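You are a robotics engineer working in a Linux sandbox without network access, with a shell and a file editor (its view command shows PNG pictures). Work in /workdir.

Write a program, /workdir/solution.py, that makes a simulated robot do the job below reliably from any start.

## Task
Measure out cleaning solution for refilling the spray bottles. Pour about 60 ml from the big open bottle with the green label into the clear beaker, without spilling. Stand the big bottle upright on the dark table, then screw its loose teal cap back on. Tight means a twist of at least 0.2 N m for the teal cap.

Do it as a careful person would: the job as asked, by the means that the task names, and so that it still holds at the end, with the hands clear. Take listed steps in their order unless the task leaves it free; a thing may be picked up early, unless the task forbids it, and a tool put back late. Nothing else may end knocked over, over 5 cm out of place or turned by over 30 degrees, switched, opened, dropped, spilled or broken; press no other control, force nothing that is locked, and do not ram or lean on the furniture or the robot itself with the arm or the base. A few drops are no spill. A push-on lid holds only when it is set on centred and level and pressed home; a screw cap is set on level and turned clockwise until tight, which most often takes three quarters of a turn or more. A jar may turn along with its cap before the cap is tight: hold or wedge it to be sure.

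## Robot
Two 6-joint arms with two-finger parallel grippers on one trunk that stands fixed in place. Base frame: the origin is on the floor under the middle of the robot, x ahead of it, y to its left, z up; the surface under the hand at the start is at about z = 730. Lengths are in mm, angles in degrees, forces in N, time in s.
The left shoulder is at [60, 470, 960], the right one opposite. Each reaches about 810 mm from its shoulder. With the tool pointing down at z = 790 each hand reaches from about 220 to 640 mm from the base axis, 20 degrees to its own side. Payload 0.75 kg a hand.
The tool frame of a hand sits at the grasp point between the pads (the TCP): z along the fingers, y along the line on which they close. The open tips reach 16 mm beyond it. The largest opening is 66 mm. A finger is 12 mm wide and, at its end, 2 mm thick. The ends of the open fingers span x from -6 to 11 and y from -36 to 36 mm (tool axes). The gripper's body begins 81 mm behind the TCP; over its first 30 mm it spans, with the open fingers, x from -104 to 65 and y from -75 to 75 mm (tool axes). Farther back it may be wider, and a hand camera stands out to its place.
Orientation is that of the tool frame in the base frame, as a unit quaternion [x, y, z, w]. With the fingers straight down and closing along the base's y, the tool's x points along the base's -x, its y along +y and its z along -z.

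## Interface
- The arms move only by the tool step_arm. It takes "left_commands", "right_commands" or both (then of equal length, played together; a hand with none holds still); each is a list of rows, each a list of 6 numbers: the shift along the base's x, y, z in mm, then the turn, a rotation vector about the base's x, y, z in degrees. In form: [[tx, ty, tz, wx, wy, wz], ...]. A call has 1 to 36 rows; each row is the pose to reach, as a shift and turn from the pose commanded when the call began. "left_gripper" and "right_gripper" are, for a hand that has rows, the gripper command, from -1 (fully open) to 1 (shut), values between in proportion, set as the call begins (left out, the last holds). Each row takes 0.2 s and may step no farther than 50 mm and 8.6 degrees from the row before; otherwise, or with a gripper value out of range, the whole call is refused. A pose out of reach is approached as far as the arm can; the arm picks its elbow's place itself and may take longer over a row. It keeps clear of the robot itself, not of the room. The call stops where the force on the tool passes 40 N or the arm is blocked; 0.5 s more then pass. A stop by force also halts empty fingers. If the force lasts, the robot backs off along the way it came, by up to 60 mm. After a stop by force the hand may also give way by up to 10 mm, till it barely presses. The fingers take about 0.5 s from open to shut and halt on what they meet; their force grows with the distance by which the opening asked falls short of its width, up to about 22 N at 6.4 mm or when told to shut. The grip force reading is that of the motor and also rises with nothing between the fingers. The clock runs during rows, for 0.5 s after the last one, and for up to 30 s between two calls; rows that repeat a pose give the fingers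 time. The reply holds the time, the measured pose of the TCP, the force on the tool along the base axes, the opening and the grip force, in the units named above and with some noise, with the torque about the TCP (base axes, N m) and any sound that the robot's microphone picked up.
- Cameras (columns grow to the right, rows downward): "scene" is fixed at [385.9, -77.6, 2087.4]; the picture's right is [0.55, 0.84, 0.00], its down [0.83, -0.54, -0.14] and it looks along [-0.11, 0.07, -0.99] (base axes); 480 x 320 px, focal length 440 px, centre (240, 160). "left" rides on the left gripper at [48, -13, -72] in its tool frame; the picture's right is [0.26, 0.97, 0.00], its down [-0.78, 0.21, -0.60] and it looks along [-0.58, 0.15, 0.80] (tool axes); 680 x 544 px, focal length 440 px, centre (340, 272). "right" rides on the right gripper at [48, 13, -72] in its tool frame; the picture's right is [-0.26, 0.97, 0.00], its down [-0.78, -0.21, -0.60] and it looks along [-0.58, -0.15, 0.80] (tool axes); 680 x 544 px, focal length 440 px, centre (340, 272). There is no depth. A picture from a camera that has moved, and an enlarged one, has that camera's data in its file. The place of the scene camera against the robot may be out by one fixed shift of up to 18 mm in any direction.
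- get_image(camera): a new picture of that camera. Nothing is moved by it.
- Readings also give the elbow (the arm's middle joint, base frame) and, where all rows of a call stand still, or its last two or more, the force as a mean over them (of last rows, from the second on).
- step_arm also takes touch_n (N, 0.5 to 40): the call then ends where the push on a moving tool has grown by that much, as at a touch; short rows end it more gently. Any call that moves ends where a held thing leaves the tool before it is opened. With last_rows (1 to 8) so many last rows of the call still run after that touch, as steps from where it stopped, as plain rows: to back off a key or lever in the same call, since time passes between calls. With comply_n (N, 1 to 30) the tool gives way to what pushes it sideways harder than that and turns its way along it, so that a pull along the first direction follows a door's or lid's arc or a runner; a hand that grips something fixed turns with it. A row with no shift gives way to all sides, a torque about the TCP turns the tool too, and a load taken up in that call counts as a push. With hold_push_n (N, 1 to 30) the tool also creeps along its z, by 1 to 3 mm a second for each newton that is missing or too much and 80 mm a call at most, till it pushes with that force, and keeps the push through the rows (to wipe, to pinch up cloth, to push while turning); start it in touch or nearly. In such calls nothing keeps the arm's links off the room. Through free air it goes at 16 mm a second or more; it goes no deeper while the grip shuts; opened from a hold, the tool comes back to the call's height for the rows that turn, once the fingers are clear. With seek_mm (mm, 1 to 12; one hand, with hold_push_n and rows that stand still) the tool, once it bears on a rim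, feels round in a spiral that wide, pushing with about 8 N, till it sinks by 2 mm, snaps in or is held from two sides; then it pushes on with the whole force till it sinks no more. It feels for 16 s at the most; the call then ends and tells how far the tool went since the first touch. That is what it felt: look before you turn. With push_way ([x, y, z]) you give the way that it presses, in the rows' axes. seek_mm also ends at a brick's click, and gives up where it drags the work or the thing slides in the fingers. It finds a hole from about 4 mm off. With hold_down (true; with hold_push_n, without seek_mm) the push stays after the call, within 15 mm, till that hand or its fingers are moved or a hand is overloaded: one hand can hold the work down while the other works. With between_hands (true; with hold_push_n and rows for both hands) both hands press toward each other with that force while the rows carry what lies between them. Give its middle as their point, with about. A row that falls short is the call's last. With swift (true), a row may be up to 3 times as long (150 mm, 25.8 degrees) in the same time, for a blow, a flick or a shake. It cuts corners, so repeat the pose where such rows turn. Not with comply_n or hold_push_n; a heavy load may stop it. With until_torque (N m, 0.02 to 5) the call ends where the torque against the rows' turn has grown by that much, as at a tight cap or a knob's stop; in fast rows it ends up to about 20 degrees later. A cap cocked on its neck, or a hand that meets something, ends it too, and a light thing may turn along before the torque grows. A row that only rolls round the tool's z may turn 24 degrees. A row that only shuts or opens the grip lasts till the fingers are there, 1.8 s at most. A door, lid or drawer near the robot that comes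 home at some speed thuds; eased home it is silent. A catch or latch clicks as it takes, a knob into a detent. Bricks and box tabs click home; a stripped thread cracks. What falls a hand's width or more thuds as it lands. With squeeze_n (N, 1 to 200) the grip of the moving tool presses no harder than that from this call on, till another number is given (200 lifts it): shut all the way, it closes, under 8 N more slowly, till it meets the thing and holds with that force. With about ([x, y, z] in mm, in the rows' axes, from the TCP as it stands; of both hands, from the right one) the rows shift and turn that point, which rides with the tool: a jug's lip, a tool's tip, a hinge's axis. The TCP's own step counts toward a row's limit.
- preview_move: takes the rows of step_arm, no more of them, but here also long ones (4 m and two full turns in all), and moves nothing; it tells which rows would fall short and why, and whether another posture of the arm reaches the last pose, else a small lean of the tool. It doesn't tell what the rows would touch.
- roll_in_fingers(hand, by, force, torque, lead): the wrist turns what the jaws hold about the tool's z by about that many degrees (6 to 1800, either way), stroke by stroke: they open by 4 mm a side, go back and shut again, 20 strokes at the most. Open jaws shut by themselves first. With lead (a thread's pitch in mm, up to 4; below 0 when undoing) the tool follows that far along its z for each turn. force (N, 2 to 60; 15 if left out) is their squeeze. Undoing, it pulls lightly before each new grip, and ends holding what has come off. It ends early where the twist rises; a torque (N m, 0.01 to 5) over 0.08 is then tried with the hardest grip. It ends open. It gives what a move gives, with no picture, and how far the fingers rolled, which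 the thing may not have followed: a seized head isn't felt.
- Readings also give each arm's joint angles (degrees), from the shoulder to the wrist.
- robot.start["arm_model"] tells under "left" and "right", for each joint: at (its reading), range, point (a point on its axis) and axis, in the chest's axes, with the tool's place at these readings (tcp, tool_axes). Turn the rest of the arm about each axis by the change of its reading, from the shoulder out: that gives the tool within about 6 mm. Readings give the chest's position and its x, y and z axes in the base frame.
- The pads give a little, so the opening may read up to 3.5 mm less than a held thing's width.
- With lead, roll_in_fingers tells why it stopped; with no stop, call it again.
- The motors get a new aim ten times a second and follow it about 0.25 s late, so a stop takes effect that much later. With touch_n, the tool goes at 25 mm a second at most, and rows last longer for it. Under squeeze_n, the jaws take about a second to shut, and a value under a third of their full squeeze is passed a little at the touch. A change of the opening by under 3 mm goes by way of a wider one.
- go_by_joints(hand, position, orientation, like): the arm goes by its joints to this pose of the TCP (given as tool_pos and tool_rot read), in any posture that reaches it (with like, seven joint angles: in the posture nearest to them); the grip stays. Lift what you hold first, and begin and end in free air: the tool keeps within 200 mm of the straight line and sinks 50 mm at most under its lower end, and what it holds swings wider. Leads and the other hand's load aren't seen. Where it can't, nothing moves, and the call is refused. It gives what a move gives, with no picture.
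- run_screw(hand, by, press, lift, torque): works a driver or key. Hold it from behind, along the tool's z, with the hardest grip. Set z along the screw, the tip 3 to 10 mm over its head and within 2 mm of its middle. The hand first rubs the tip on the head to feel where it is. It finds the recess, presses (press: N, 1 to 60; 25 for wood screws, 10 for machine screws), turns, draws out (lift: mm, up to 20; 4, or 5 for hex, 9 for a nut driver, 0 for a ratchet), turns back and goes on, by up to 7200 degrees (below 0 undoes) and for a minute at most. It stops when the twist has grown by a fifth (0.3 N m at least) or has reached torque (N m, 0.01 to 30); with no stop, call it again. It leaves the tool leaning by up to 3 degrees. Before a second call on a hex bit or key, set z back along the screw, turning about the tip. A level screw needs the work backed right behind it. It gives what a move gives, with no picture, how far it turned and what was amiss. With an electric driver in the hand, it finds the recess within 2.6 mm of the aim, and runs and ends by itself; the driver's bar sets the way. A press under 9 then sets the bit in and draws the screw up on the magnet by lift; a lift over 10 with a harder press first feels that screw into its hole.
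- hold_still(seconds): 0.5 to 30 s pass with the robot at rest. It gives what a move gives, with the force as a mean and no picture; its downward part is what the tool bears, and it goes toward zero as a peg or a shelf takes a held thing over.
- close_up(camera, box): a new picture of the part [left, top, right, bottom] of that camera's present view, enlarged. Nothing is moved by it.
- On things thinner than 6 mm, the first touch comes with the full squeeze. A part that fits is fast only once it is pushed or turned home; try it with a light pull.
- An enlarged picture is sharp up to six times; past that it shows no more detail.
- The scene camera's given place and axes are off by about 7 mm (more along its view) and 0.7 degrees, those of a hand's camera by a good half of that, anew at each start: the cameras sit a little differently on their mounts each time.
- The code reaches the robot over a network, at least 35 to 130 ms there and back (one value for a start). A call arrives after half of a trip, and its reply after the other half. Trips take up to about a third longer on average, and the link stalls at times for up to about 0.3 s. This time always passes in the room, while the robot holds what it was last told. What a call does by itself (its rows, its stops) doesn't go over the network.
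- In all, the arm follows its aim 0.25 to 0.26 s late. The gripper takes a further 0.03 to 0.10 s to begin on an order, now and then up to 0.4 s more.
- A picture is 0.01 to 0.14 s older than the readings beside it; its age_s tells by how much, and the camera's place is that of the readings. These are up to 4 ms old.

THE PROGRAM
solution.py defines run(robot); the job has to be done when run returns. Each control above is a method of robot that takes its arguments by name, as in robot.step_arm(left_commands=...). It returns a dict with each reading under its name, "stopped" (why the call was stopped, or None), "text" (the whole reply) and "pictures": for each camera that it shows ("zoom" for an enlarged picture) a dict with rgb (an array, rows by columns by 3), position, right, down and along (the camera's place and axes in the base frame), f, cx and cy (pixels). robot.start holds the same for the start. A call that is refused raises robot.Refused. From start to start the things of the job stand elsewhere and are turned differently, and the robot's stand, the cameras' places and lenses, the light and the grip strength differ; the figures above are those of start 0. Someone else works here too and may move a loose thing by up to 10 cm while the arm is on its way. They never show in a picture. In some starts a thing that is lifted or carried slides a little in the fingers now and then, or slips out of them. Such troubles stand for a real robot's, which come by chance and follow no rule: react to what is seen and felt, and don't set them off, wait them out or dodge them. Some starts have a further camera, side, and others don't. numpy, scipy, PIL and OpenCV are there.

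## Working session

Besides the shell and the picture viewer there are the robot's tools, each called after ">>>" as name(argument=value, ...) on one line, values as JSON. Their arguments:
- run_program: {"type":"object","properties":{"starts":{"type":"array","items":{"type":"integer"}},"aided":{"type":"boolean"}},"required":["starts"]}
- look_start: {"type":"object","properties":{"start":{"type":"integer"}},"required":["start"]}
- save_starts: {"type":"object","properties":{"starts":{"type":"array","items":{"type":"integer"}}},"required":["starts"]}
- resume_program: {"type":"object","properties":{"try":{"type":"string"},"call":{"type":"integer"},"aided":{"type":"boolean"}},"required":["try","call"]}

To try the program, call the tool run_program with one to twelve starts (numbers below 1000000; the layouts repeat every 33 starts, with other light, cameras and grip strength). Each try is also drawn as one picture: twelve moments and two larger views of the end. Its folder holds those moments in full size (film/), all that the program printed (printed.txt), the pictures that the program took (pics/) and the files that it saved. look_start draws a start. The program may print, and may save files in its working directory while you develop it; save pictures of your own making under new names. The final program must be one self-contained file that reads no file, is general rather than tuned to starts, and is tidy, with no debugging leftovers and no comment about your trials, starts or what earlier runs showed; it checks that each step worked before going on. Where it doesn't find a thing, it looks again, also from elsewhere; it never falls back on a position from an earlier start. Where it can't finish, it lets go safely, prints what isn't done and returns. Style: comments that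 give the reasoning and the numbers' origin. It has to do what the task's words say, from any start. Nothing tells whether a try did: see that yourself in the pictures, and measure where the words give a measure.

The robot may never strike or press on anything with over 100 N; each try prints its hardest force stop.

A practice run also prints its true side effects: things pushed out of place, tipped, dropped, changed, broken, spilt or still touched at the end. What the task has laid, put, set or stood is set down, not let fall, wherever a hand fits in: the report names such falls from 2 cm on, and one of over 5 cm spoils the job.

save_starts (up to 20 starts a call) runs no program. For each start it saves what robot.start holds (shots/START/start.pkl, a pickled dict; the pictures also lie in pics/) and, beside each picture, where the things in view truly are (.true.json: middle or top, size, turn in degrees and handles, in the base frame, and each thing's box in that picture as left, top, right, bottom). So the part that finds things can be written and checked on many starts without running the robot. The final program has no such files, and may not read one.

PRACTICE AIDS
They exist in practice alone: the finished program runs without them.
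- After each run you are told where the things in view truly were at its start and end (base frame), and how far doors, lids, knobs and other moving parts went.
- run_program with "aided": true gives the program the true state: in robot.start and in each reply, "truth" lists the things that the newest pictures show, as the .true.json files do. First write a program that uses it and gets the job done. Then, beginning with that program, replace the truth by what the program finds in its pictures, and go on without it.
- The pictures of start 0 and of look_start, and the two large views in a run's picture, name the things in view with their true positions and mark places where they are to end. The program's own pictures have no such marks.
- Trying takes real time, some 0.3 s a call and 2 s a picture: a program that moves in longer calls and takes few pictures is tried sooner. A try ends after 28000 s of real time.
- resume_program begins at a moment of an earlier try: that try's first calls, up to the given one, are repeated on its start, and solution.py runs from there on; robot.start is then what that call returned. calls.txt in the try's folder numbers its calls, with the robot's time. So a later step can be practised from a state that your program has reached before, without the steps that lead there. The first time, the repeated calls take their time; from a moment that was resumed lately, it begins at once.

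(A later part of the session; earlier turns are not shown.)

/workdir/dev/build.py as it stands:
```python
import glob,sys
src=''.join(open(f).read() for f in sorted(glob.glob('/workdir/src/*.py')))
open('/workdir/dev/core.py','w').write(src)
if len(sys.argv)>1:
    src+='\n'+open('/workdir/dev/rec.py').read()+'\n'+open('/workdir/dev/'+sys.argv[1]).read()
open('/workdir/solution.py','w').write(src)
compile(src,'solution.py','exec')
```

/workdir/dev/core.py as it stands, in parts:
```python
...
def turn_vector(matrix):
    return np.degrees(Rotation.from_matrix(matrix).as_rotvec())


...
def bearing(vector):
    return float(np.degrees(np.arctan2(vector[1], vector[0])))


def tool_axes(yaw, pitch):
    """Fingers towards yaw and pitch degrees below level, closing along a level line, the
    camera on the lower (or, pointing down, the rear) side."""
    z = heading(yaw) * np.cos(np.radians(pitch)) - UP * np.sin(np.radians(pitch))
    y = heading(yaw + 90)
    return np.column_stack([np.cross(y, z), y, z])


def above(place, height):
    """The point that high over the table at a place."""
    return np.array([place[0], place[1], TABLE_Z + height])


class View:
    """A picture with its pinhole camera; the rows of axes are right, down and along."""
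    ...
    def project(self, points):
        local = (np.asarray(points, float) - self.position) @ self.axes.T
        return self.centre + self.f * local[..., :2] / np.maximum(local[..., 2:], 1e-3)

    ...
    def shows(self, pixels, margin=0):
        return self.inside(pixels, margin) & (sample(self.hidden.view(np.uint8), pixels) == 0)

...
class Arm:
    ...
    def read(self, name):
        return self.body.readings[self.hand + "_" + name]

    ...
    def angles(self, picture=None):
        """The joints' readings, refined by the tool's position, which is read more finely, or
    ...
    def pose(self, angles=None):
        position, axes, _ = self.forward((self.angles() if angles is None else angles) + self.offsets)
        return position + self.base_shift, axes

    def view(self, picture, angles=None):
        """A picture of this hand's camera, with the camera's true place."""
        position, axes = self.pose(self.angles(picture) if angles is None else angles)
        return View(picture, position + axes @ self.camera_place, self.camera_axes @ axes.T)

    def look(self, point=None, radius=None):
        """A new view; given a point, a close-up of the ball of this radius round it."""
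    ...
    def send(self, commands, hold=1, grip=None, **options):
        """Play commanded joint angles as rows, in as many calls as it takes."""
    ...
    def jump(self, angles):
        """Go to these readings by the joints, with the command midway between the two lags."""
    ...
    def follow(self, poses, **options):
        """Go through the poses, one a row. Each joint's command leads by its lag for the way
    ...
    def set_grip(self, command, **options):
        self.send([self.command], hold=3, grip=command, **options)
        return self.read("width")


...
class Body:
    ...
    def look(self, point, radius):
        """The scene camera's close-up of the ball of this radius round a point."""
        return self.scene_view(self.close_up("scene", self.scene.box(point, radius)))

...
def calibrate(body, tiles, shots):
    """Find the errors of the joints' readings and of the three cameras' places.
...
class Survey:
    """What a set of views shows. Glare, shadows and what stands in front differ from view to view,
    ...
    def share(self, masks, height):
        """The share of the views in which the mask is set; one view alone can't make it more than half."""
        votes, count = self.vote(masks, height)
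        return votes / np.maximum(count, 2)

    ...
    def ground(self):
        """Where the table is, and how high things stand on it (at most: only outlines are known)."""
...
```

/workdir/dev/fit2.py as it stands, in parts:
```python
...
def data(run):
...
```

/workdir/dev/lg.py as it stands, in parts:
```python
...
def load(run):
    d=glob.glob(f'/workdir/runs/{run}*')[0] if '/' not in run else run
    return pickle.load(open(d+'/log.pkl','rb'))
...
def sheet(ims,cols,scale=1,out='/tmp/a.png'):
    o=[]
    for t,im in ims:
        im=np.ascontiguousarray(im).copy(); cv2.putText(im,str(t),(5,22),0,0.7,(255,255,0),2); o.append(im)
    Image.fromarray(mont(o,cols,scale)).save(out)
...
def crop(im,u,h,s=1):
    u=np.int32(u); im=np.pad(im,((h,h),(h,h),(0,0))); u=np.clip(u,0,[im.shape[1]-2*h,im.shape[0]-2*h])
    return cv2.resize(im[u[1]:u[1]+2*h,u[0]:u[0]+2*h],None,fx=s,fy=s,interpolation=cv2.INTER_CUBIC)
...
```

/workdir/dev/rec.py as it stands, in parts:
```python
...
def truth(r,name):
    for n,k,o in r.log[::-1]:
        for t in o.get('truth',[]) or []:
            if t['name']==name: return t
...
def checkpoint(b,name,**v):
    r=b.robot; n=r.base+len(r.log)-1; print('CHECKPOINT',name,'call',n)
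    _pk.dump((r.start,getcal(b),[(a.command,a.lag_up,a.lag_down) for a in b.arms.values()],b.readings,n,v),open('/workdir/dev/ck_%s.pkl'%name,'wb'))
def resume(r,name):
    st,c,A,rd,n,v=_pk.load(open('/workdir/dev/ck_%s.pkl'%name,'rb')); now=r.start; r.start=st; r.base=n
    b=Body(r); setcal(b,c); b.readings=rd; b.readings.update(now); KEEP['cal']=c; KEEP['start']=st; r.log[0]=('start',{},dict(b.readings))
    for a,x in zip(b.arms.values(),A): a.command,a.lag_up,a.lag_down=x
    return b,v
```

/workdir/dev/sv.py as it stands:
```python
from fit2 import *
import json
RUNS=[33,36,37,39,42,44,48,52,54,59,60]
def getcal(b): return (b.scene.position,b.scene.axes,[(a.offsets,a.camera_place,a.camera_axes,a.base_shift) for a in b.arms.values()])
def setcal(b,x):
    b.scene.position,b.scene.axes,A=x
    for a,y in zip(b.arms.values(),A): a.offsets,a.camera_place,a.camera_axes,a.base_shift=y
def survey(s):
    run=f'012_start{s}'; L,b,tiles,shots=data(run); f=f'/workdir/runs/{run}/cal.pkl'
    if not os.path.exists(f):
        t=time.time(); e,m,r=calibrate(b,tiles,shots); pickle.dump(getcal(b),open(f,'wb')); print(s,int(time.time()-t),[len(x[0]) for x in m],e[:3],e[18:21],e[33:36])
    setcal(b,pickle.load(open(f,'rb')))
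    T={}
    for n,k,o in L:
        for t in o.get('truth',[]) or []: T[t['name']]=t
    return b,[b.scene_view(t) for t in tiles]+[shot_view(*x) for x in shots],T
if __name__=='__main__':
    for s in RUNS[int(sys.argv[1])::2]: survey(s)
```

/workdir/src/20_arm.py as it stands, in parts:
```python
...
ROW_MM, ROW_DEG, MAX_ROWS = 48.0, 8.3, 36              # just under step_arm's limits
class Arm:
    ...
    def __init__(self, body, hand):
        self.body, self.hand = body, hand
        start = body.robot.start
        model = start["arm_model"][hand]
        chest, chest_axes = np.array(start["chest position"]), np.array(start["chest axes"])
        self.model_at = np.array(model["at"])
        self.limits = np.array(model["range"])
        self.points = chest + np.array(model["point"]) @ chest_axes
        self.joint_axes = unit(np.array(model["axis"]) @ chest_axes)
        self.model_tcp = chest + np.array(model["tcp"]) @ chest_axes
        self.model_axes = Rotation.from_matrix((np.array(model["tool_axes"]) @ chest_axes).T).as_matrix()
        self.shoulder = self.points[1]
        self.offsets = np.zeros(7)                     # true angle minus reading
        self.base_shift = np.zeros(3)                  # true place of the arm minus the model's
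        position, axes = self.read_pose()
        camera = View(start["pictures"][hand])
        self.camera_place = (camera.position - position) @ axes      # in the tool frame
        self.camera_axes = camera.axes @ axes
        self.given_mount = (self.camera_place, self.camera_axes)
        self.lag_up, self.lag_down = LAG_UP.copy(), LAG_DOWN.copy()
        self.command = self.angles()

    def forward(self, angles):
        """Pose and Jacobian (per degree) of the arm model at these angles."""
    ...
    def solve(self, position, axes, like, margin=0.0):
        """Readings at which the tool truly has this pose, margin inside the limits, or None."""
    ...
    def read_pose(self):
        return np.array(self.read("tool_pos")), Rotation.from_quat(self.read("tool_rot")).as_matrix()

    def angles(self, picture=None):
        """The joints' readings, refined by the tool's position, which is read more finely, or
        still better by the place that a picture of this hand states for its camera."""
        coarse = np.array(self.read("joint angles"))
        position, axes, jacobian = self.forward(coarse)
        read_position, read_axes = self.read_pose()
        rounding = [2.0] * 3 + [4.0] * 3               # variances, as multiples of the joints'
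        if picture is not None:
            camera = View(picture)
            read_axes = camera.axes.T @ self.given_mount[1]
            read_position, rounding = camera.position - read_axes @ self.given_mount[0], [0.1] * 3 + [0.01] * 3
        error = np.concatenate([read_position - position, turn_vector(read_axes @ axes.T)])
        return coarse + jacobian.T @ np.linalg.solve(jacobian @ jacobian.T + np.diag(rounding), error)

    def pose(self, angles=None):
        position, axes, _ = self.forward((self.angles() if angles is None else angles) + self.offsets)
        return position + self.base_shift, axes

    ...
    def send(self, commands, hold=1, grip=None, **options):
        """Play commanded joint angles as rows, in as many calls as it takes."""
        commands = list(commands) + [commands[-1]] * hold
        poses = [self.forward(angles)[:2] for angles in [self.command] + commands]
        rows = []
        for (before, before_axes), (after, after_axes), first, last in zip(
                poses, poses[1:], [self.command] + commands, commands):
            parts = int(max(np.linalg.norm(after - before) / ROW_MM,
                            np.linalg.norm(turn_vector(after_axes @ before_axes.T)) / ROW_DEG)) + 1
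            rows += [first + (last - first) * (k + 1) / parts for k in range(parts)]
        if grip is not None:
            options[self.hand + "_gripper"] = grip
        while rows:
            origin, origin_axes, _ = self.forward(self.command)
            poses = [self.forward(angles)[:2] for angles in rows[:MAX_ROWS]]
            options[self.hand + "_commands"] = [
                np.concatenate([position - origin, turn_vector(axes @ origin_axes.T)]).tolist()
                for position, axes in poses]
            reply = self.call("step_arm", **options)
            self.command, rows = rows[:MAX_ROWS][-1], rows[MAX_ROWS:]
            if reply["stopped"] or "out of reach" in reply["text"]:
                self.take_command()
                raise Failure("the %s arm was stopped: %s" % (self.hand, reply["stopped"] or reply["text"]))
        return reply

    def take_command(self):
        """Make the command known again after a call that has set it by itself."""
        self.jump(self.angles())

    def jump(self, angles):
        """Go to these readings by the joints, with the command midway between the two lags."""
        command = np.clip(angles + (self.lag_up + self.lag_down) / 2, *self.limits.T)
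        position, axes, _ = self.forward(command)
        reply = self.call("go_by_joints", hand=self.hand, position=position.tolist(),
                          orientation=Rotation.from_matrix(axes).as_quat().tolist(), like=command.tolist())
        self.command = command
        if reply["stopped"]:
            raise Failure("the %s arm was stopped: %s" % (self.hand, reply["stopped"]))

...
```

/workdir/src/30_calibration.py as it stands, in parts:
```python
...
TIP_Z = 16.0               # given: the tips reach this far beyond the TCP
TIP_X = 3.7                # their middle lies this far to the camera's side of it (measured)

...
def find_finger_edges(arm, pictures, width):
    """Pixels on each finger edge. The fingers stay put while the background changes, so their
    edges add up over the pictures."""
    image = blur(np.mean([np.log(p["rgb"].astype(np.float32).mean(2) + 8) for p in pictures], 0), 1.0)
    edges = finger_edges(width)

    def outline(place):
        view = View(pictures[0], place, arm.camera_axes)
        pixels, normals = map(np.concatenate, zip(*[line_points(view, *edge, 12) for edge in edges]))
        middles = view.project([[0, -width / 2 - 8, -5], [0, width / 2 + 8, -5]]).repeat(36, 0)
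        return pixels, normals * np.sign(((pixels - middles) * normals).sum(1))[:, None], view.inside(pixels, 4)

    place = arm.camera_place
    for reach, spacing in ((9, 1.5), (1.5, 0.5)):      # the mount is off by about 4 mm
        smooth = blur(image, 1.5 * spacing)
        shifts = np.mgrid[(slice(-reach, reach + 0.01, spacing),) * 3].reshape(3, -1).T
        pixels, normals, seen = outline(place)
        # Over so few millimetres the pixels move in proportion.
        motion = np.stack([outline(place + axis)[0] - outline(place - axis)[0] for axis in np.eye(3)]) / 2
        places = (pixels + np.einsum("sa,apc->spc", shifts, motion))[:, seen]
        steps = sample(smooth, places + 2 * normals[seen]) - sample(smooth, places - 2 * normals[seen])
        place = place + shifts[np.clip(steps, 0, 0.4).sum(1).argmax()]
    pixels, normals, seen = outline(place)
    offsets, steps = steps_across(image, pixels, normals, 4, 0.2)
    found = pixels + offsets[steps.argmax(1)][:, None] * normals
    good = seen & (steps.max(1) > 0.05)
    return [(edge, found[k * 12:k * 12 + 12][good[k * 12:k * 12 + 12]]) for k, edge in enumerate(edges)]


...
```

>>> resume_program(try="015_start22", call=123, aided=true)

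```text
start 22: the program ran to its end; ended at 160 s after 9 calls; force stops 0; side effects: solution bottle is still touched; solution bottle/cap is still touched; solution bottle flip is still touched; picture: runs/018_start22/film.png
truly, at the start (base frame, mm): solution bottle middle [358.0, -26.0, 808.0], turned -93.0 degrees; lab beaker middle [527.0, 71.0, 777.0], turned 7.0 degrees; dark table top [600.0, 92.0, 730.0], turned 180.0 degrees; flip lid of the solution bottle middle [391.0, -200.0, 750.0], turned to -0.0 degrees (shut 0.0, open 150.0); teal cap middle [391.0, -200.0, 740.0], turned 180.0 degrees; white spray button middle [504.0, -355.0, 839.0], slid to -0.0 (shut 0.0, open 5.0); white spray head middle [504.0, -355.0, 807.0], turned 70.0 degrees
truly, at the end (base frame, mm): solution bottle middle [358.0, -29.0, 808.0], turned -93.0 degrees; lab beaker middle [527.0, 71.0, 777.0], turned 7.0 degrees; dark table top [600.0, 92.0, 730.0], turned 180.0 degrees; flip lid of the solution bottle middle [357.0, -29.0, 898.0], turned to 5.2 degrees (shut 0.0, open 150.0); teal cap middle [357.0, -29.0, 887.0], turned 69.0 degrees; white spray head middle [504.0, -355.0, 807.0], turned 70.0 degrees; white spray button middle [504.0, -355.0, 839.0], slid to -0.0 (shut 0.0, open 5.0); white-topped spray bottle middle [504.0, -355.0, 777.0], turned 70.0 degrees; pink spray head middle [574.0, -381.0, 805.0], turned -140.0 degrees; pink spray button middle [574.0, -381.0, 837.0], slid to -0.0 (shut 0.0, open 5.0); pink-topped spray bottle middle [574.0, -381.0, 776.0], turned -140.0 degrees; purple spray head middle [630.0, -373.0, 805.0], turned -30.0 degrees; purple spray button middle [630.0, -373.0, 837.0], slid to -0.0 (shut 0.0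, open 5.0); purple-topped spray bottle middle [630.0, -373.0, 776.0], turned -30.0 degrees
truly, parts that move: flip lid of the solution bottle turns from 0 (shut) to 150 (open) degrees: -0 at the start, -0 to 5.2 on the way, 5.2 at the end; white spray button slides from 0 (shut) to 5 (open) mm: -0 at the start, -0 to -0 on the way, -0 at the end; pink spray button slides from 0 (shut) to 5 (open) mm: -0 at the start, -0 to -0 on the way, -0 at the end; purple spray button slides from 0 (shut) to 5 (open) mm: -0 at the start, -0 to -0 on the way, -0 at the end
in [361.5 -26.7 896.5] q7 170 lag -0.0 F [10.5, 12.9, 22.0] T 0.08 w 24.1 [-1.  0. 79.] 65.0 1 B -93.0 0 []
CHECKPOINT in call 128
neutral [361.3 -26.9 896.6] q7 170 lag -0.0 F [-6.4, -9.8, -0.7] T -0.01 w 24.1 [ 0.  0. 79.] 65.0 1 B -93.0 0 []
turn [360.4 -25.3 896.8] q7 149 lag -2.4 F [-5.7, -5.5, -1.0] T -0.62 w 24.6 [-1.  0. 79.] 69.0 1 B -93.0 1 []
```

```bash
cd /workdir
cat > dev/e8.py <<'EOF'
def go(r):
    b,v=resume(r,'over'); L,R=b.arms['left'],b.arms['right']; N,held,A=v['N'],v['held'],v['A']
    print('left q7 axis',L.model_axes.T@L.joint_axes[6])
    def tc(tag=''):
        F,T=R.read('wrist_force'),R.read('torque')[2]; txt=b.readings['text']
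        R.look(); t=truth(r,'teal cap'); u=truth(r,'solution bottle'); p,A=R.pose()
        print(tag,p.round(1),'q7 %.0f lag %.1f'%(R.angles()[6],R.command[6]-R.angles()[6]),'F',F,'T',T,'w',R.read('width'),np.array(t['centre'])-u['centre'],t['yaw'],t['tilt'],'B',u['yaw'],u['tilt'],[l for l in txt.split('\n') if 'sound' in l or 'heard' in l]); return np.array(t['centre'])-u['centre']
    c=R.command.copy(); c[6]=-170; R.send([c]); e=tc('wound'); p0,A=R.pose(); A=tool_axes(bearing(A[:,1])-90,90)
    p0=p0-e*[1,1,0]; R.follow([(p0,A)]); tc('set')
    for dz in(4,7,10,13,16):
        R.follow([(p0+[0,0,-dz],A)]); e=tc(str(dz))
        if e[2]<81: break
    checkpoint(b,'in',A=A)
    q=R.angles(); R.send([q+(R.lag_up+R.lag_down)/2]); tc('neutral')
    for k in range(14):
        c=R.command.copy(); c[6]+=24
        R.send([c],hold=1)
        tc('turn')
        if abs(R.read('torque')[2])>0.45: break
EOF
python3 dev/build.py e8.py
```

```text
(no output)
```

>>> resume_program(try="015_start22", call=123, aided=true)

```text
start 22: the program ran to its end; ended at 153 s after 1 calls; force stops 0; side effects: solution bottle is still touched; solution bottle/cap is still touched; solution bottle flip is still touched; picture: runs/019_start22/film.png
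truly, at the start (base frame, mm): solution bottle middle [358.0, -26.0, 808.0], turned -93.0 degrees; lab beaker middle [527.0, 71.0, 777.0], turned 7.0 degrees; dark table top [600.0, 92.0, 730.0], turned 180.0 degrees; flip lid of the solution bottle middle [391.0, -200.0, 750.0], turned to -0.0 degrees (shut 0.0, open 150.0); teal cap middle [391.0, -200.0, 740.0], turned 180.0 degrees; white spray button middle [504.0, -355.0, 839.0], slid to -0.0 (shut 0.0, open 5.0); white spray head middle [504.0, -355.0, 807.0], turned 70.0 degrees
truly, at the end (base frame, mm): solution bottle middle [359.0, -28.0, 808.0], turned -93.0 degrees; lab beaker middle [527.0, 71.0, 777.0], turned 7.0 degrees; dark table top [600.0, 92.0, 730.0], turned 180.0 degrees; flip lid of the solution bottle middle [359.0, -30.0, 910.0], turned to 0.0 degrees (shut 0.0, open 150.0); teal cap middle [359.0, -30.0, 900.0], turned 65.0 degrees; white spray head middle [504.0, -355.0, 807.0], turned 70.0 degrees; white spray button middle [504.0, -355.0, 839.0], slid to -0.0 (shut 0.0, open 5.0); white-topped spray bottle middle [504.0, -355.0, 777.0], turned 70.0 degrees; pink spray head middle [574.0, -381.0, 805.0], turned -140.0 degrees; pink spray button middle [574.0, -381.0, 837.0], slid to -0.0 (shut 0.0, open 5.0); pink-topped spray bottle middle [574.0, -381.0, 776.0], turned -140.0 degrees; purple spray head middle [630.0, -373.0, 805.0], turned -30.0 degrees; purple spray button middle [630.0, -373.0, 837.0], slid to -0.0 (shut 0.0, open 5.0); purple-topped spray bottle middle [630.0, -373.0, 776.0], turned -30.0 degrees
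truly, parts that move: flip lid of the solution bottle turns from 0 (shut) to 150 (open) degrees: -0 at the start, -0 to -0 on the way, 0 at the end; white spray button slides from 0 (shut) to 5 (open) mm: -0 at the start, -0 to -0 on the way, -0 at the end; pink spray button slides from 0 (shut) to 5 (open) mm: -0 at the start, -0 to -0 on the way, -0 at the end; purple spray button slides from 0 (shut) to 5 (open) mm: -0 at the start, -0 to -0 on the way, -0 at the end
left q7 axis [-0.  0. -1.]
Traceback (most recent call last):
  File "solution.py", line 375, in call
    reply = getattr(self.robot, control)(**arguments)
  File "solution.py", line 805, in g
    o=f(**k); s.log.append((n,k,o)); return o
Refused: row 1 steps farther than a row can; nothing moved

During handling of the above exception, another exception occurred:

Traceback (most recent call last):
  File "solution.py", line 811, in run
    try: go(r)
         ~~^^^
  File "solution.py", line 855, in go
    c=R.command.copy(); c[6]=-170; R.send([c]); e=tc('wound'); p0,A=R.pose(); A=tool_axes(bearing(A[:,1])-90,90)
                                   ~~~~~~^^^^^
  File "solution.py", line 292, in send
    reply = self.call("step_arm", **options)
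  File "solution.py", line 272, in call
    return self.body.call(control, **arguments)
           ~~~~~~~~~~~~~~^^^^^^^^^^^^^^^^^^^^^^
  File "solution.py", line 377, in call
    raise Failure("%s was refused: %s" % (control, refusal))
<run_path>.Failure: step_arm was refused: row 1 steps farther than a row can; nothing moved
```

```bash
cd /workdir && python3 - <<'EOF'
s=open('src/20_arm.py').read()
s=s.replace("""            parts = int(max(np.linalg.norm(after - before) / ROW_MM,
""","""            parts = int(max(np.linalg.norm(after - before) / ROW_MM, np.abs(last - first).max() / ROW_DEG,
""")
s=s.replace("""                self.take_command()
""","""                self.command = self.angles()           # a stop sets it to the measured pose
""")
a=s.index("    def take_command"); e=s.index("    def jump")
s=s[:a]+s[e:]
a=s.index("    def angles(self"); e=s.index("    def pose(self")
s=s[:a]+'''    def angles(self, picture=None):
        """The joints' readings, refined by the tool's pose, which is read more finely; a picture of
        this hand states its camera's axes more finely still."""
        coarse = np.array(self.read("joint angles"))
        position, axes, jacobian = self.forward(coarse)
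        read_position, read_axes = self.read_pose()
        rounding = [2.0] * 3 + [4.0] * 3               # variances, as multiples of the joints'
        if picture is not None:
            read_axes, rounding = View(picture).axes.T @ self.given_camera_axes, [2.0] * 3 + [0.1] * 3
        error = np.concatenate([read_position - position, turn_vector(read_axes @ axes.T)])
        return coarse + jacobian.T @ np.linalg.solve(jacobian @ jacobian.T + np.diag(rounding), error)

'''+s[e:]
s=s.replace("""        self.camera_axes = camera.axes @ axes
        self.given_mount = (self.camera_place, self.camera_axes)
""","""        self.camera_axes = self.given_camera_axes = camera.axes @ axes
""")
open('src/20_arm.py','w').write(s)
EOF
python3 dev/build.py e8.py
```

```text
(no output)
```

>>> resume_program(try="015_start22", call=123, aided=true)

```text
start 22: the program ran to its end; ended at 192 s after 41 calls; force stops 0; side effects: solution bottle is still touched; solution bottle/cap is still touched; solution bottle flip is still touched; picture: runs/020_start22/film.png
truly, at the start (base frame, mm): solution bottle middle [358.0, -26.0, 808.0], turned -93.0 degrees; lab beaker middle [527.0, 71.0, 777.0], turned 7.0 degrees; dark table top [600.0, 92.0, 730.0], turned 180.0 degrees; flip lid of the solution bottle middle [391.0, -200.0, 750.0], turned to -0.0 degrees (shut 0.0, open 150.0); teal cap middle [391.0, -200.0, 740.0], turned 180.0 degrees; white spray button middle [504.0, -355.0, 839.0], slid to -0.0 (shut 0.0, open 5.0); white spray head middle [504.0, -355.0, 807.0], turned 70.0 degrees
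truly, at the end (base frame, mm): solution bottle middle [358.0, -29.0, 808.0], turned -93.0 degrees; lab beaker middle [527.0, 71.0, 777.0], turned 7.0 degrees; dark table top [600.0, 92.0, 730.0], turned 180.0 degrees; flip lid of the solution bottle middle [357.0, -29.0, 895.0], turned to 1.7 degrees (shut 0.0, open 150.0); teal cap middle [357.0, -29.0, 884.0], turned 69.0 degrees; white spray head middle [504.0, -355.0, 807.0], turned 70.0 degrees; white spray button middle [504.0, -355.0, 839.0], slid to -0.0 (shut 0.0, open 5.0); white-topped spray bottle middle [504.0, -355.0, 777.0], turned 70.0 degrees; pink spray head middle [574.0, -381.0, 805.0], turned -140.0 degrees; pink spray button middle [574.0, -381.0, 837.0], slid to -0.0 (shut 0.0, open 5.0); pink-topped spray bottle middle [574.0, -381.0, 776.0], turned -140.0 degrees; purple spray head middle [630.0, -373.0, 805.0], turned -30.0 degrees; purple spray button middle [630.0, -373.0, 837.0], slid to -0.0 (shut 0.0, open 5.0); purple-topped spray bottle middle [630.0, -373.0, 776.0], turned -30.0 degrees
truly, parts that move: flip lid of the solution bottle turns from 0 (shut) to 150 (open) degrees: -0 at the start, -0 to 1.8 on the way, 1.7 at the end; white spray button slides from 0 (shut) to 5 (open) mm: -0 at the start, -0 to -0 on the way, -0 at the end; pink spray button slides from 0 (shut) to 5 (open) mm: -0 at the start, -0 to -0 on the way, -0 at the end; purple spray button slides from 0 (shut) to 5 (open) mm: -0 at the start, -0 to -0 on the way, -0 at the end; dip tube of the white head turns from -32 (shut) to 32 (open) degrees: -0.1 at the start, -0.1 to -0.1 on the way, -0.1 at the end; dip tube of the pink head turns from -32 (shut) to 32 (open) degrees: -0.1 at the start, -0.1 to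 -0.1 on the way, -0.1 at the end; dip tube of the purple head turns from -32 (shut) to 32 (open) degrees: -0.1 at the start, -0.1 to -0.1 on the way, -0.1 at the end
left q7 axis [-0.  0. -1.]
wound [360.7 -29.2 906.3] q7 -170 lag -0.4 F [-3.3, -4.9, 0.6] T -0.05 w 24.1 [-1. -2. 88.] 45.0 3 B -93.0 0 []
set [361.  -27.2 905.6] q7 -170 lag -0.1 F [-15.3, -21.0, -2.0] T 0.0 w 24.1 [-1.  0. 88.] 45.0 2 B -93.0 0 []
4 [361.9 -26.3 903.1] q7 -170 lag -0.2 F [3.1, 4.5, 7.1] T -0.01 w 24.1 [ 0.  1. 85.] 45.0 2 B -93.0 0 []
7 [361.5 -27.1 898.7] q7 -170 lag -0.1 F [4.6, 7.4, 6.1] T -0.01 w 24.1 [-1.  0. 81.] 45.0 2 B -93.0 0 []
10 [361.7 -26.6 897. ] q7 -170 lag 0.1 F [9.0, 13.5, 12.0] T 0.09 w 24.1 [ 0.  0. 79.] 45.0 1 B -93.0 0 []
CHECKPOINT in call 134
neutral [361.8 -26.7 896.9] q7 -170 lag -0.0 F [8.2, 11.5, 2.7] T 0.03 w 24.1 [ 0.  0. 79.] 45.0 1 B -93.0 0 []
turn [361.6 -26.9 896.9] q7 -146 lag 0.3 F [-6.4, -10.1, -6.0] T 0.02 w 24.1 [ 0.  0. 79.] 21.0 0 B -93.0 0 []
turn [361.4 -26.8 896.6] q7 -122 lag 0.4 F [2.5, 1.9, -2.6] T 0.11 w 24.1 [ 0.  0. 78.] -3.0 1 B -93.0 0 []
turn [361.5 -26.8 896.2] q7 -98 lag 0.4 F [1.4, 2.3, -2.2] T 0.03 w 24.1 [ 0.  1. 78.] -27.0 1 B -93.0 0 []
turn [361.4 -26.8 896.1] q7 -74 lag 0.5 F [1.3, 1.4, -0.5] T 0.06 w 24.1 [ 0.  0. 78.] -51.0 1 B -93.0 0 []
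turn [361.4 -26.9 895.9] q7 -50 lag 0.4 F [-3.0, -5.1, -6.3] T 0.03 w 24.1 [ 0.  0. 78.] -75.0 0 B -93.0 0 []
turn [361.2 -27.  895.7] q7 -26 lag 0.6 F [0.0, -2.5, -4.3] T 0.02 w 24.1 [ 0.  0. 78.] -99.0 0 B -93.0 0 []
turn [361.4 -26.9 895.6] q7 -2 lag 0.3 F [8.3, 11.1, 2.2] T 0.07 w 24.1 [ 0.  0. 77.] -123.0 1 B -93.0 0 []
turn [361.4 -27.1 895.4] q7 22 lag 0.4 F [-0.6, -1.9, -4.0] T 0.03 w 24.1 [ 1.  0. 77.] -147.0 0 B -93.0 0 []
turn [361.2 -27.4 895.2] q7 46 lag 0.6 F [6.6, 6.8, -0.4] T 0.06 w 24.1 [ 1.  0. 77.] -171.0 1 B -93.0 0 []
turn [361.3 -27.9 894.8] q7 70 lag 0.5 F [0.4, -1.6, -3.4] T 0.09 w 24.1 [ 0.  0. 77.] 165.0 1 B -93.0 0 []
turn [360.9 -28.1 894.6] q7 94 lag 0.5 F [3.4, 3.9, -0.6] T 0.1 w 24.1 [ 0.  0. 77.] 141.0 1 B -93.0 1 []
turn [360.9 -27.9 894.4] q7 117 lag 0.7 F [8.7, 11.2, 1.7] T 0.13 w 24.1 [ 0.  0. 76.] 117.0 1 B -93.0 1 []
turn [360.9 -27.7 894.3] q7 142 lag 0.6 F [-3.6, -4.0, -4.8] T 0.08 w 24.1 [-1.  0. 76.] 93.0 1 B -93.0 1 []
turn [360.6 -27.6 894.1] q7 165 lag 0.7 F [-2.4, -2.5, -5.4] T 0.12 w 24.1 [-1.  0. 76.] 69.0 1 B -93.0 1 []
```

```bash
cd /workdir && tail -3 runs/020_start22/calls.txt | cut -c1-150; cat > dev/e8.py <<'EOF'
def go(r):
    b,v=resume(r,'in'); L,R=b.arms['left'],b.arms['right']
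    R.jump(R.angles())
    def tc(tag=''):
        F,T=R.read('wrist_force'),R.read('torque')[2]; txt=b.readings['text']
        R.look(); t=truth(r,'teal cap'); u=truth(r,'solution bottle'); p,A=R.pose()
        print(tag,p.round(1),'q7 %.0f lag %.1f'%(R.angles()[6],R.command[6]-R.angles()[6]),'T',T,'w',R.read('width'),np.array(t['centre'])-u['centre'],t['yaw'],t['tilt'],'B',u['yaw'],u['tilt'],[l for l in txt.split('\n') if 'sound' in l or 'heard' in l]); return np.array(t['centre'])-u['centre']
    R.set_grip(-0.3); tc('open')
    c=R.command.copy(); c[6]-=270; R.send([c]); tc('back'); R.set_grip(1); tc('shut')
    for k in range(22):
        c=R.command.copy(); c[6]+=12
        R.send([c],hold=1)
        tc('turn')
        if abs(R.read('torque')[2])>0.7: break
EOF
python3 dev/build.py e8.py
```

```text
162 189.9 s get_image
163 191.3 s step_arm
164 191.5 s get_image
```

>>> resume_program(try="020_start22", call=164, aided=true)

```text
start 22: the program ran to its end; ended at 223 s after 35 calls; force stops 0; side effects: solution bottle is still touched; solution bottle/cap is still touched; solution bottle flip is still touched; picture: runs/021_start22/film.png
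truly, at the start (base frame, mm): solution bottle middle [358.0, -26.0, 808.0], turned -93.0 degrees; lab beaker middle [527.0, 71.0, 777.0], turned 7.0 degrees; dark table top [600.0, 92.0, 730.0], turned 180.0 degrees; flip lid of the solution bottle middle [391.0, -200.0, 750.0], turned to -0.0 degrees (shut 0.0, open 150.0); teal cap middle [391.0, -200.0, 740.0], turned 180.0 degrees; white spray button middle [504.0, -355.0, 839.0], slid to -0.0 (shut 0.0, open 5.0); white spray head middle [504.0, -355.0, 807.0], turned 70.0 degrees
truly, at the end (base frame, mm): solution bottle middle [356.0, -26.0, 808.0], turned -99.0 degrees; lab beaker middle [527.0, 71.0, 777.0], turned 7.0 degrees; dark table top [600.0, 92.0, 730.0], turned 180.0 degrees; flip lid of the solution bottle middle [356.0, -27.0, 893.0], turned to 0.4 degrees (shut 0.0, open 150.0); teal cap middle [356.0, -26.0, 883.0], turned -52.0 degrees; white spray head middle [504.0, -355.0, 807.0], turned 70.0 degrees; white spray button middle [504.0, -355.0, 839.0], slid to -0.0 (shut 0.0, open 5.0); white-topped spray bottle middle [504.0, -355.0, 777.0], turned 70.0 degrees; pink spray head middle [574.0, -381.0, 805.0], turned -140.0 degrees; pink spray button middle [574.0, -381.0, 837.0], slid to -0.0 (shut 0.0, open 5.0); pink-topped spray bottle middle [574.0, -381.0, 776.0], turned -140.0 degrees; dip tube of the pink head middle [577.0, -380.0, 756.0], turned to -0.1 degrees (shut -32.0, open 32.0); purple spray head middle [630.0, -373.0, 805.0], turned -30.0 degrees; purple spray button middle [630.0, -373.0, 837.0], slid to -0.0 (shut 0.0, open 5.0); dip tube of the purple head middle [626.0, -375.0, 756.0], turned to -0.1 degrees (shut -32.0, open 32.0); purple-topped spray bottle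 middle [630.0, -373.0, 776.0], turned -30.0 degrees
truly, parts that move: flip lid of the solution bottle turns from 0 (shut) to 150 (open) degrees: -0 at the start, -0 to 1.9 on the way, 0.4 at the end; white spray button slides from 0 (shut) to 5 (open) mm: -0 at the start, -0 to -0 on the way, -0 at the end; pink spray button slides from 0 (shut) to 5 (open) mm: -0 at the start, -0 to -0 on the way, -0 at the end; purple spray button slides from 0 (shut) to 5 (open) mm: -0 at the start, -0 to -0 on the way, -0 at the end; dip tube of the pink head turns from -32 (shut) to 32 (open) degrees: -0.1 at the start, -0.1 to -0.1 on the way, -0.1 at the end; dip tube of the purple head turns from -32 (shut) to 32 (open) degrees: -0.1 at the start, -0.1 to -0.1 on the way, -0.1 at the end
open [360.6 -27.6 894.4] q7 166 lag -0.0 T 0.03 w 42.9 [ 0.  0. 76.] 70.0 0 B -93.0 0 []
back [360.  -27.5 894.5] q7 -104 lag -0.6 T -0.02 w 42.9 [ 0.  0. 76.] 70.0 0 B -93.0 0 []
shut [359.9 -27.4 894.6] q7 -104 lag -0.2 T -0.01 w 24.5 [ 0.  0. 76.] 70.0 0 B -93.0 0 []
turn [359.9 -27.1 894.4] q7 -93 lag 0.2 T 0.12 w 24.5 [ 0.  0. 76.] 58.0 0 B -93.0 0 []
turn [359.8 -27.1 894.3] q7 -81 lag 0.2 T 0.02 w 24.5 [ 0.  0. 76.] 46.0 0 B -93.0 0 []
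turn [359.8 -27.1 894.3] q7 -69 lag 0.2 T 0.06 w 24.5 [ 0.  0. 76.] 34.0 0 B -93.0 0 []
turn [359.8 -27.1 894.2] q7 -57 lag 0.4 T 0.05 w 24.5 [-1.  0. 76.] 22.0 0 B -93.0 0 []
turn [359.8 -27.  894.1] q7 -45 lag 0.5 T 0.08 w 24.5 [-1.  0. 75.] 10.0 0 B -93.0 0 []
turn [360.  -27.2 894. ] q7 -33 lag 0.3 T 0.06 w 24.5 [ 0.  0. 75.] -2.0 0 B -93.0 0 []
turn [360.  -27.3 893.9] q7 -21 lag 0.3 T 0.04 w 24.5 [ 0.  0. 75.] -14.0 0 B -93.0 0 []
turn [360.1 -27.4 893.8] q7 -9 lag 0.9 T 0.17 w 24.5 [ 0.  0. 75.] -26.0 0 B -93.0 0 []
turn [360.3 -27.2 893.8] q7 2 lag 1.5 T 0.33 w 24.5 [ 0.  0. 75.] -37.0 0 B -93.0 0 []
turn [359.9 -27.4 893.7] q7 13 lag 2.2 T 0.51 w 24.7 [-1.  0. 75.] -46.0 0 B -94.0 0 []
turn [359.6 -27.7 893.5] q7 26 lag 1.7 T 0.36 w 23.6 [ 0.  0. 75.] -46.0 0 B -94.0 0 []
turn [357.8 -26.6 893.1] q7 38 lag 1.9 T 0.51 w 23.6 [ 0. -1. 75.] -51.0 0 B -98.0 0 []
turn [356.5 -26.  893.1] q7 49 lag 2.3 T 0.59 w 24.3 [-1.  0. 75.] -51.0 0 B -99.0 0 []
turn [354.6 -25.  893.1] q7 61 lag 2.7 T 0.84 w 23.5 [ 0.  0. 75.] -52.0 0 B -99.0 0 []
```

```bash
cd /workdir
cat dev/fit2.py; cat > dev/t.py <<'EOF'
from sv import *
import core
from multiprocessing import Pool
def one(s):
    L,b,tiles,shots=data(f'012_start{s}')
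    given=[a.camera_place.copy() for a in b.arms.values()]
    e,m,r=calibrate(b,tiles,shots); pickle.dump(getcal(b),open(f'/workdir/runs/012_start{s}/cal.pkl','wb'))
    A=[a.camera_place-[48,y,-72] for a,y in zip(b.arms.values(),(-13,13))]; c1=(r**2).sum()
    L,b,tiles,shots=data(f'012_start{s}')
    f=core.find_finger_edges; core.find_finger_edges=lambda *a:[]
    e,m,r=calibrate(b,tiles,shots); core.find_finger_edges=f
    B=[a.camera_place-[48,y,-72] for a,y in zip(b.arms.values(),(-13,13))]
    print(s,np.concatenate(A),'nofingers-fingers',np.concatenate(B)-np.concatenate(A),int(c1),int((r**2).sum()),flush=True)
    return np.concatenate(A),np.concatenate(B)
cv2.setNumThreads(1)
with Pool(2) as p: X=np.array(p.map(one,RUNS[:8]))
print(X.mean(0),X.std(0),(X[:,1]-X[:,0]).mean(0),(X[:,1]-X[:,0]).std(0))
EOF
OMP_NUM_THREADS=1 OPENBLAS_NUM_THREADS=1 python3 dev/t.py
```

```text
from lg import *
from core import *
import core,os,time
def data(run):
    L=load(run)
    class Fake: start=L[0][2]
    b=Body(Fake); tiles=[];shots=[]
    for h in HANDS: shots.append((b.arms[h],b.arms[h].angles(),Fake.start['pictures'][h]))
    for i,c,k,p in pics(L):
        if c=='scene' and k=='close_up': tiles.append(p)
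        elif c in HANDS and k=='get_image':
            b.readings=state(L,i); a=b.arms[c]; shots.append((a,a.angles(p),p))
    b.readings=dict(Fake.start)
    return L,b,tiles,shots
if __name__=='__main__':
    run=sys.argv[1]; L,b,tiles,shots=data(run); t=time.time()
    e,m,r=calibrate(b,tiles,shots); print(time.time()-t); print(e[:6],e[6:18],e[18:],sep='\n')
    for (a,q,p),(u,s) in zip(shots,m):
        if len(u): d=a.view(p,q).project(b.scene.on_plane(s,730))-u; print(a.hand[0],len(u),int(a.pose(q)[0][2]),d.mean(0),d.std(0),end=' | ')
    pickle.dump((e,m),open(f'/tmp/m{run}.pkl','wb'))
36 [-4.03 -0.03  0.05  2.51 -1.04  3.23] nofingers-fingers [-0.65 -0.27 -0.58 -0.07 -0.35 -0.16] 284 242
33 [ 3.29 -4.   -2.18 -2.35 -2.18  1.94] nofingers-fingers [-1.29  0.25 -1.29 -0.48 -1.29  0.45] 458 409
39 [-4.38  2.63  3.36  1.4   1.43 -1.91] nofingers-fingers [-0.29 -0.21  0.1  -0.99  0.02  0.34] 374 425
37 [-1.08  1.99 -2.07 -0.68  1.21  0.36] nofingers-fingers [ 0.04  0.24  1.03 -1.2   0.51 -0.02] 293 263
42 [ 1.01 -0.72 -5.77 -0.79  1.63 -1.06] nofingers-fingers [-0.73  0.2   0.54 -0.9   0.51 -0.31] 396 340
44 [ 5.78 -1.05 -4.64  2.31  1.04 -2.48] nofingers-fingers [-0.04  0.55  0.33 -0.3  -0.19 -0.92] 305 285
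48 [ 1.38 -1.24 -1.52  0.02 -7.6   4.43] nofingers-fingers [-0.88 -0.7  -1.37 -0.44 -0.52 -0.45] 289 251
52 [1.52 0.13 4.17 2.61 1.   3.96] nofingers-fingers [-0.31  0.15  2.38 -1.35  0.02 -1.74] 622 552
[[ 0.44 -0.29 -1.08  0.63 -0.56  1.06]
 [-0.08 -0.26 -0.93 -0.08 -0.72  0.71]] [[3.25 1.92 3.27 1.73 2.94 2.54]
 [3.23 1.9  3.8  1.81 3.3  2.45]] [-0.52  0.03  0.14 -0.72 -0.16 -0.35] [0.42 0.37 1.17 0.43 0.55 0.66]
```

```bash
cd /workdir && sed -i 's/^TIP_X = 3.7  /TIP_X = 3.1  /; s/for reach, spacing in ((9, 1.5), (1.5, 0.5)):      # the mount/for reach, spacing in ((12, 1.5), (1.5, 0.5)):     # the mount/' src/30_calibration.py && python3 dev/build.py && rm -f dev/cache4_* && cat > dev/t.py <<'EOF'
from sv import *
b,V,T=survey(48)
print({k:(t.get('centre'),t.get('size')) for k,t in T.items() if 'bottle' in k or 'cloth' in k or 'sponge' in k})
ims=[]
for name in('pink-topped spray bottle','green-topped spray bottle'):
    c=above(T[name]['centre'],55); n=0
    for i,v in enumerate(V):
        u=v.project(c)
        if v.shows(u,30) and n<6:
            h=int(min(200,v.f*130/((c-v.position)@v.axes[2]))); ims.append((i,cv2.resize(crop(v.rgb,u,h),(290,290)))); n+=1
sheet(ims,6)
EOF
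python3 dev/t.py
```

```text
{'solution bottle': ([412.0, 37.0, 808.0], [64.0, 64.0, 156.0]), 'flip lid of the solution bottle': ([332.0, -21.0, 750.0], None), 'white-topped spray bottle': ([521.0, -52.0, 777.0], [38.0, 38.0, 94.0]), 'pink-topped spray bottle': ([589.0, -21.0, 776.0], [32.0, 32.0, 92.0]), 'purple-topped spray bottle': ([624.0, 25.0, 776.0], [32.0, 32.0, 92.0]), 'blue-topped spray bottle': ([85.0, 651.0, 776.0], [32.0, 32.0, 92.0])}Traceback (most recent call last):
  File "/workdir/dev/t.py", line 6, in <module>
    c=above(T[name]['centre'],55); n=0
            ~^^^^^^
KeyError: 'green-topped spray bottle'
```

View /tmp/a.png

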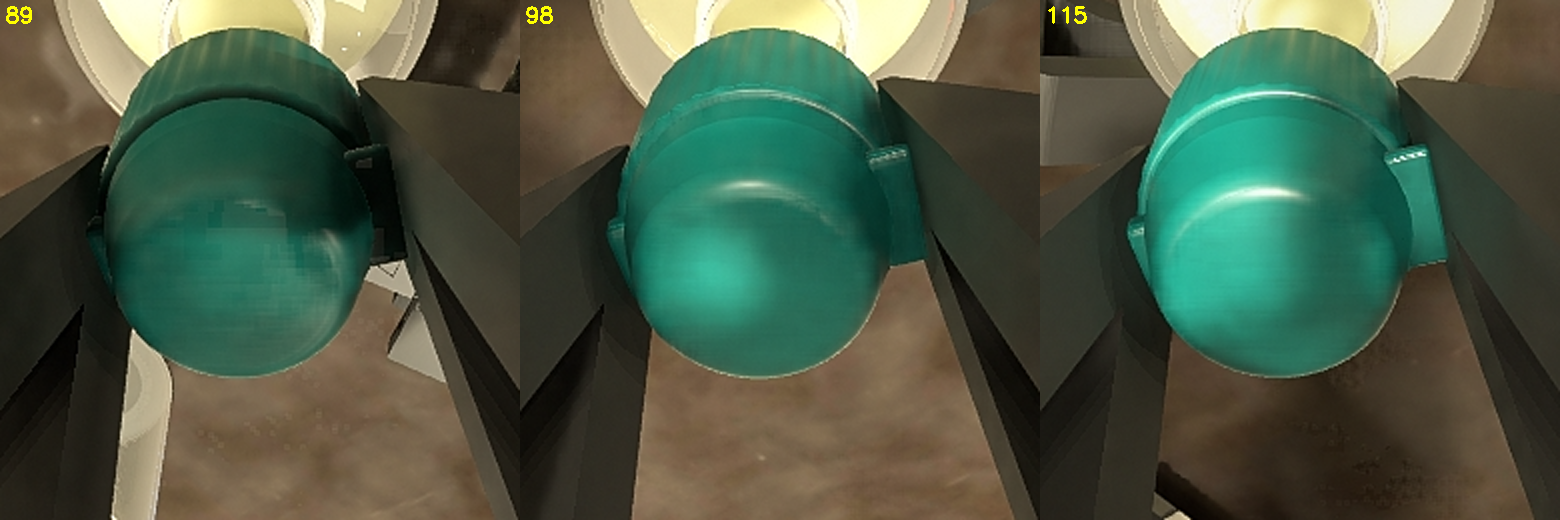

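```bash
cd /workdir && sed -i "s/'green-topped spray bottle'/'white-topped spray bottle'/; /^print/d" dev/t.py && python3 dev/t.py && cat dev/tab.py && python3 - <<'EOF'
import json,glob
for s in range(33):
    T={}
    for f in glob.glob(f'/workdir/shots/{s}/**/*.true.json',recursive=True):
        d=json.load(open(f)); d=d if isinstance(d,list) else d.get('things',d)
        for t in d: T[t['name']]=t
    g=lambda n:[int(x) for x in T[n]['centre'][:2]] if n in T else '-'
    print(s,*[g(n) for n in('solution bottle','lab beaker','teal cap','white-topped spray bottle','purple-topped spray bottle','blue-topped spray bottle')],sep='')
print({k:t.get('size') for k,t in T.items()})
EOF
```

```text
import json,glob,pickle,os
for s in sorted(int(x) for x in os.listdir('shots')):
    th={}
    for f in glob.glob(f'shots/{s}/pics/*.true.json'):
        for t in json.load(open(f))['things']: th[t['name']]=t
    st=pickle.load(open(f'shots/{s}/start.pkl','rb'))
    def g(n):
        t=th.get(n)
        if not t: return '-'
        return f"{[int(x) for x in t.get('centre',t.get('top'))]} {[int(x) for x in t['size']]} y{int(t['yaw'])}"
    print(s,'B',g('solution bottle'),'K',g('lab beaker'),'C',g('teal cap'),'T',g('dark table'), list(st['pictures']))
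    print('    ',[(n[:6],[int(x) for x in t['centre'][:2]]) for n,t in th.items() if 'spray head' in n], st['left_tool_pos'],st['right_tool_pos'],st['chest position'],st['pictures']['scene']['position'])
0[382, -232][397, 159][275, -200][388, -355]--
1[444, -92][514, 50][313, -200][426, -355][553, -373]-
2[459, -59][373, 141]-[375, -355][502, -373]-
3[577, 126][518, 255][400, -20][512, -174]--
4[254, -112][422, -11]-[381, -355][508, -373]-
5[455, -46][488, 111][400, -274]---
6[347, -70][378, 91]-[336, -355][463, -373]-
7[390, -83][543, 34][318, -200][431, -355]--
8[540, -95][523, 115][400, -76][512, -231]--
9[566, -197][506, 14][400, -271][512, -426][639, -444]-
10[301, -118][339, 33][360, -200][472, -355]--
11[592, -135][546, 159][450, -259]---
12[527, -10][414, 119][400, -153][512, -308]--
13[577, -213][607, 66][480, -200]--[470, 450]
14[450, 129][339, 216][400, -52][512, -207]-[520, 400]
15[412, 37][301, 321][332, -21][521, -52]--
16[403, -159][447, 21]-[462, -409][589, -426]-
17[469, -26][578, 117][366, -200]---
18[571, -141][582, 3][400, -263]---
19[409, -52][585, -48][419, -200][532, -355]--
20[575, -174][449, 28][400, -266][512, -421][639, -439]-
21[405, -54][293, 114][274, -200][387, -355]--
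22[358, -26][527, 71][391, -200]---
23[450, -38][592, 31][439, -200][551, -355]--
24[447, -220][468, 8][400, -302][512, -457]--
25[509, 19][634, 112][515, -200]---
26[395, -209][393, 13]-[512, -525][639, -543]-
27[587, -115][562, 10][577, -200]---
28[425, -22][365, 99][350, -154][462, -309]--
29[537, -95][405, 205][317, -200][430, -355][556, -373]-
30[506, 74][601, 307][450, -83][562, -238]-[570, 450]
31[474, -189][422, 87][308, -200][421, -355]--
32[367, -119][543, 74][328, -250][440, -405][567, -423]-
{'solution bottle': [64.0, 64.0, 156.0], 'lab beaker': [75.0, 71.0, 95.0], 'dark table': [860.0, 1200.0], 'white spray button': None, 'white spray head': [21.0, 21.0, 51.0], 'pink spray button': None, 'pink spray head': [21.0, 21.0, 51.0], 'purple spray button': None, 'purple spray head': [21.0, 21.0, 51.0], 'white-topped spray bottle': [38.0, 38.0, 94.0], 'dip tube of the white head': None, 'pink-topped spray bottle': [32.0, 32.0, 92.0], 'flip lid of the solution bottle': None, 'dip tube of the pink head': None, 'teal cap': [26.0, 26.0, 20.0], 'purple-topped spray bottle': [32.0, 32.0, 92.0]}
```

View /tmp/a.png

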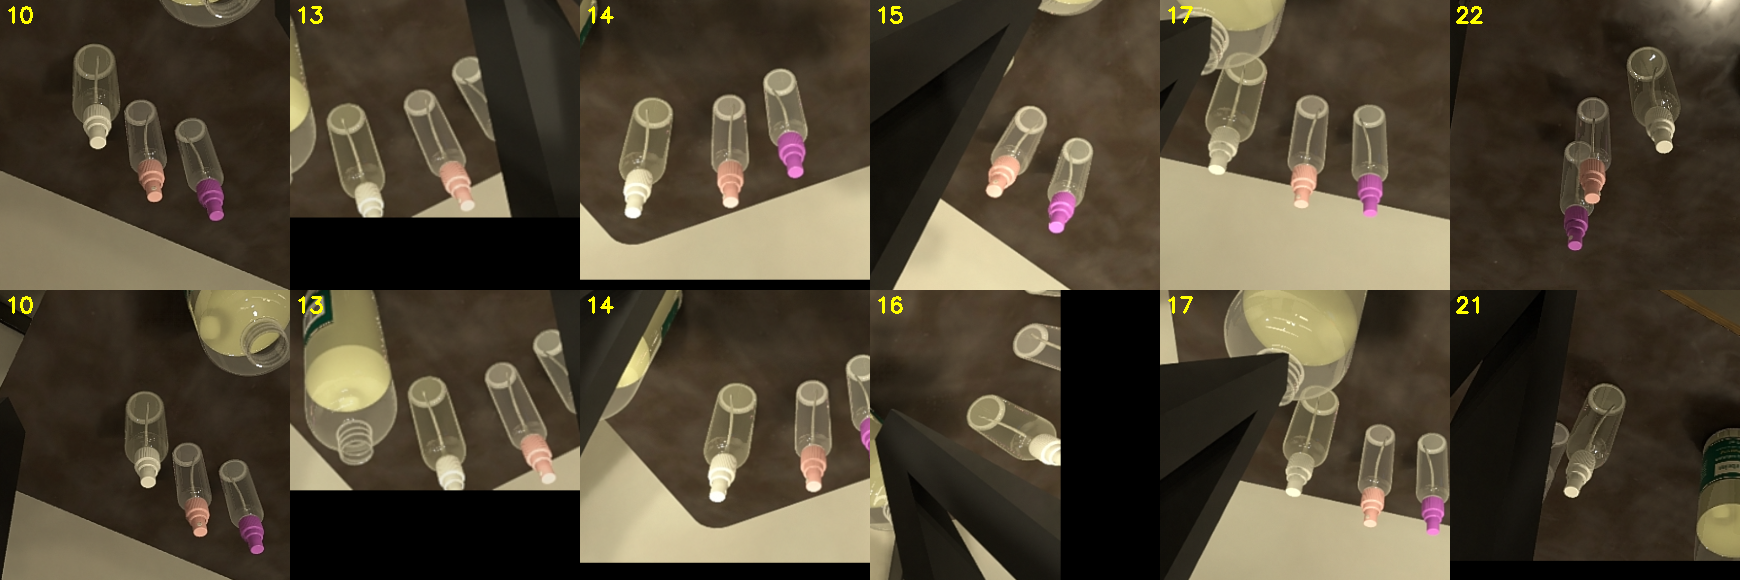

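```bash
cd /workdir && cat > dev/t.py <<'EOF'
from sv import *
ims=[]
for s in (48,36,60):
    b,V,T=survey(s); S=Survey(V); print(len(V),len(S.views))
    masks=[]
    for colours, table in zip(S.colours, S.tables):
        change = colours - table; light = change.mean(2)
        other = (light > 0.35) | (np.abs(change - light[..., None]).max(2) > 0.13)
        masks.append(cv2.morphologyEx(other.astype(np.uint8), cv2.MORPH_CLOSE, np.ones((7, 7), np.uint8)))
    t,c=S.ground()
    for h in(0,45,85):
        im=np.dstack([np.uint8(S.share(masks,h)*255)]*3); im[cv2.morphologyEx(t.view(np.uint8),cv2.MORPH_GRADIENT,np.ones((3,3)))>0]=(255,0,0); ims.append((f'{s} {h}',im))
sheet(ims,3,0.55)
EOF
python3 dev/t.py
```

```text
27 23
27 26
27 26
```

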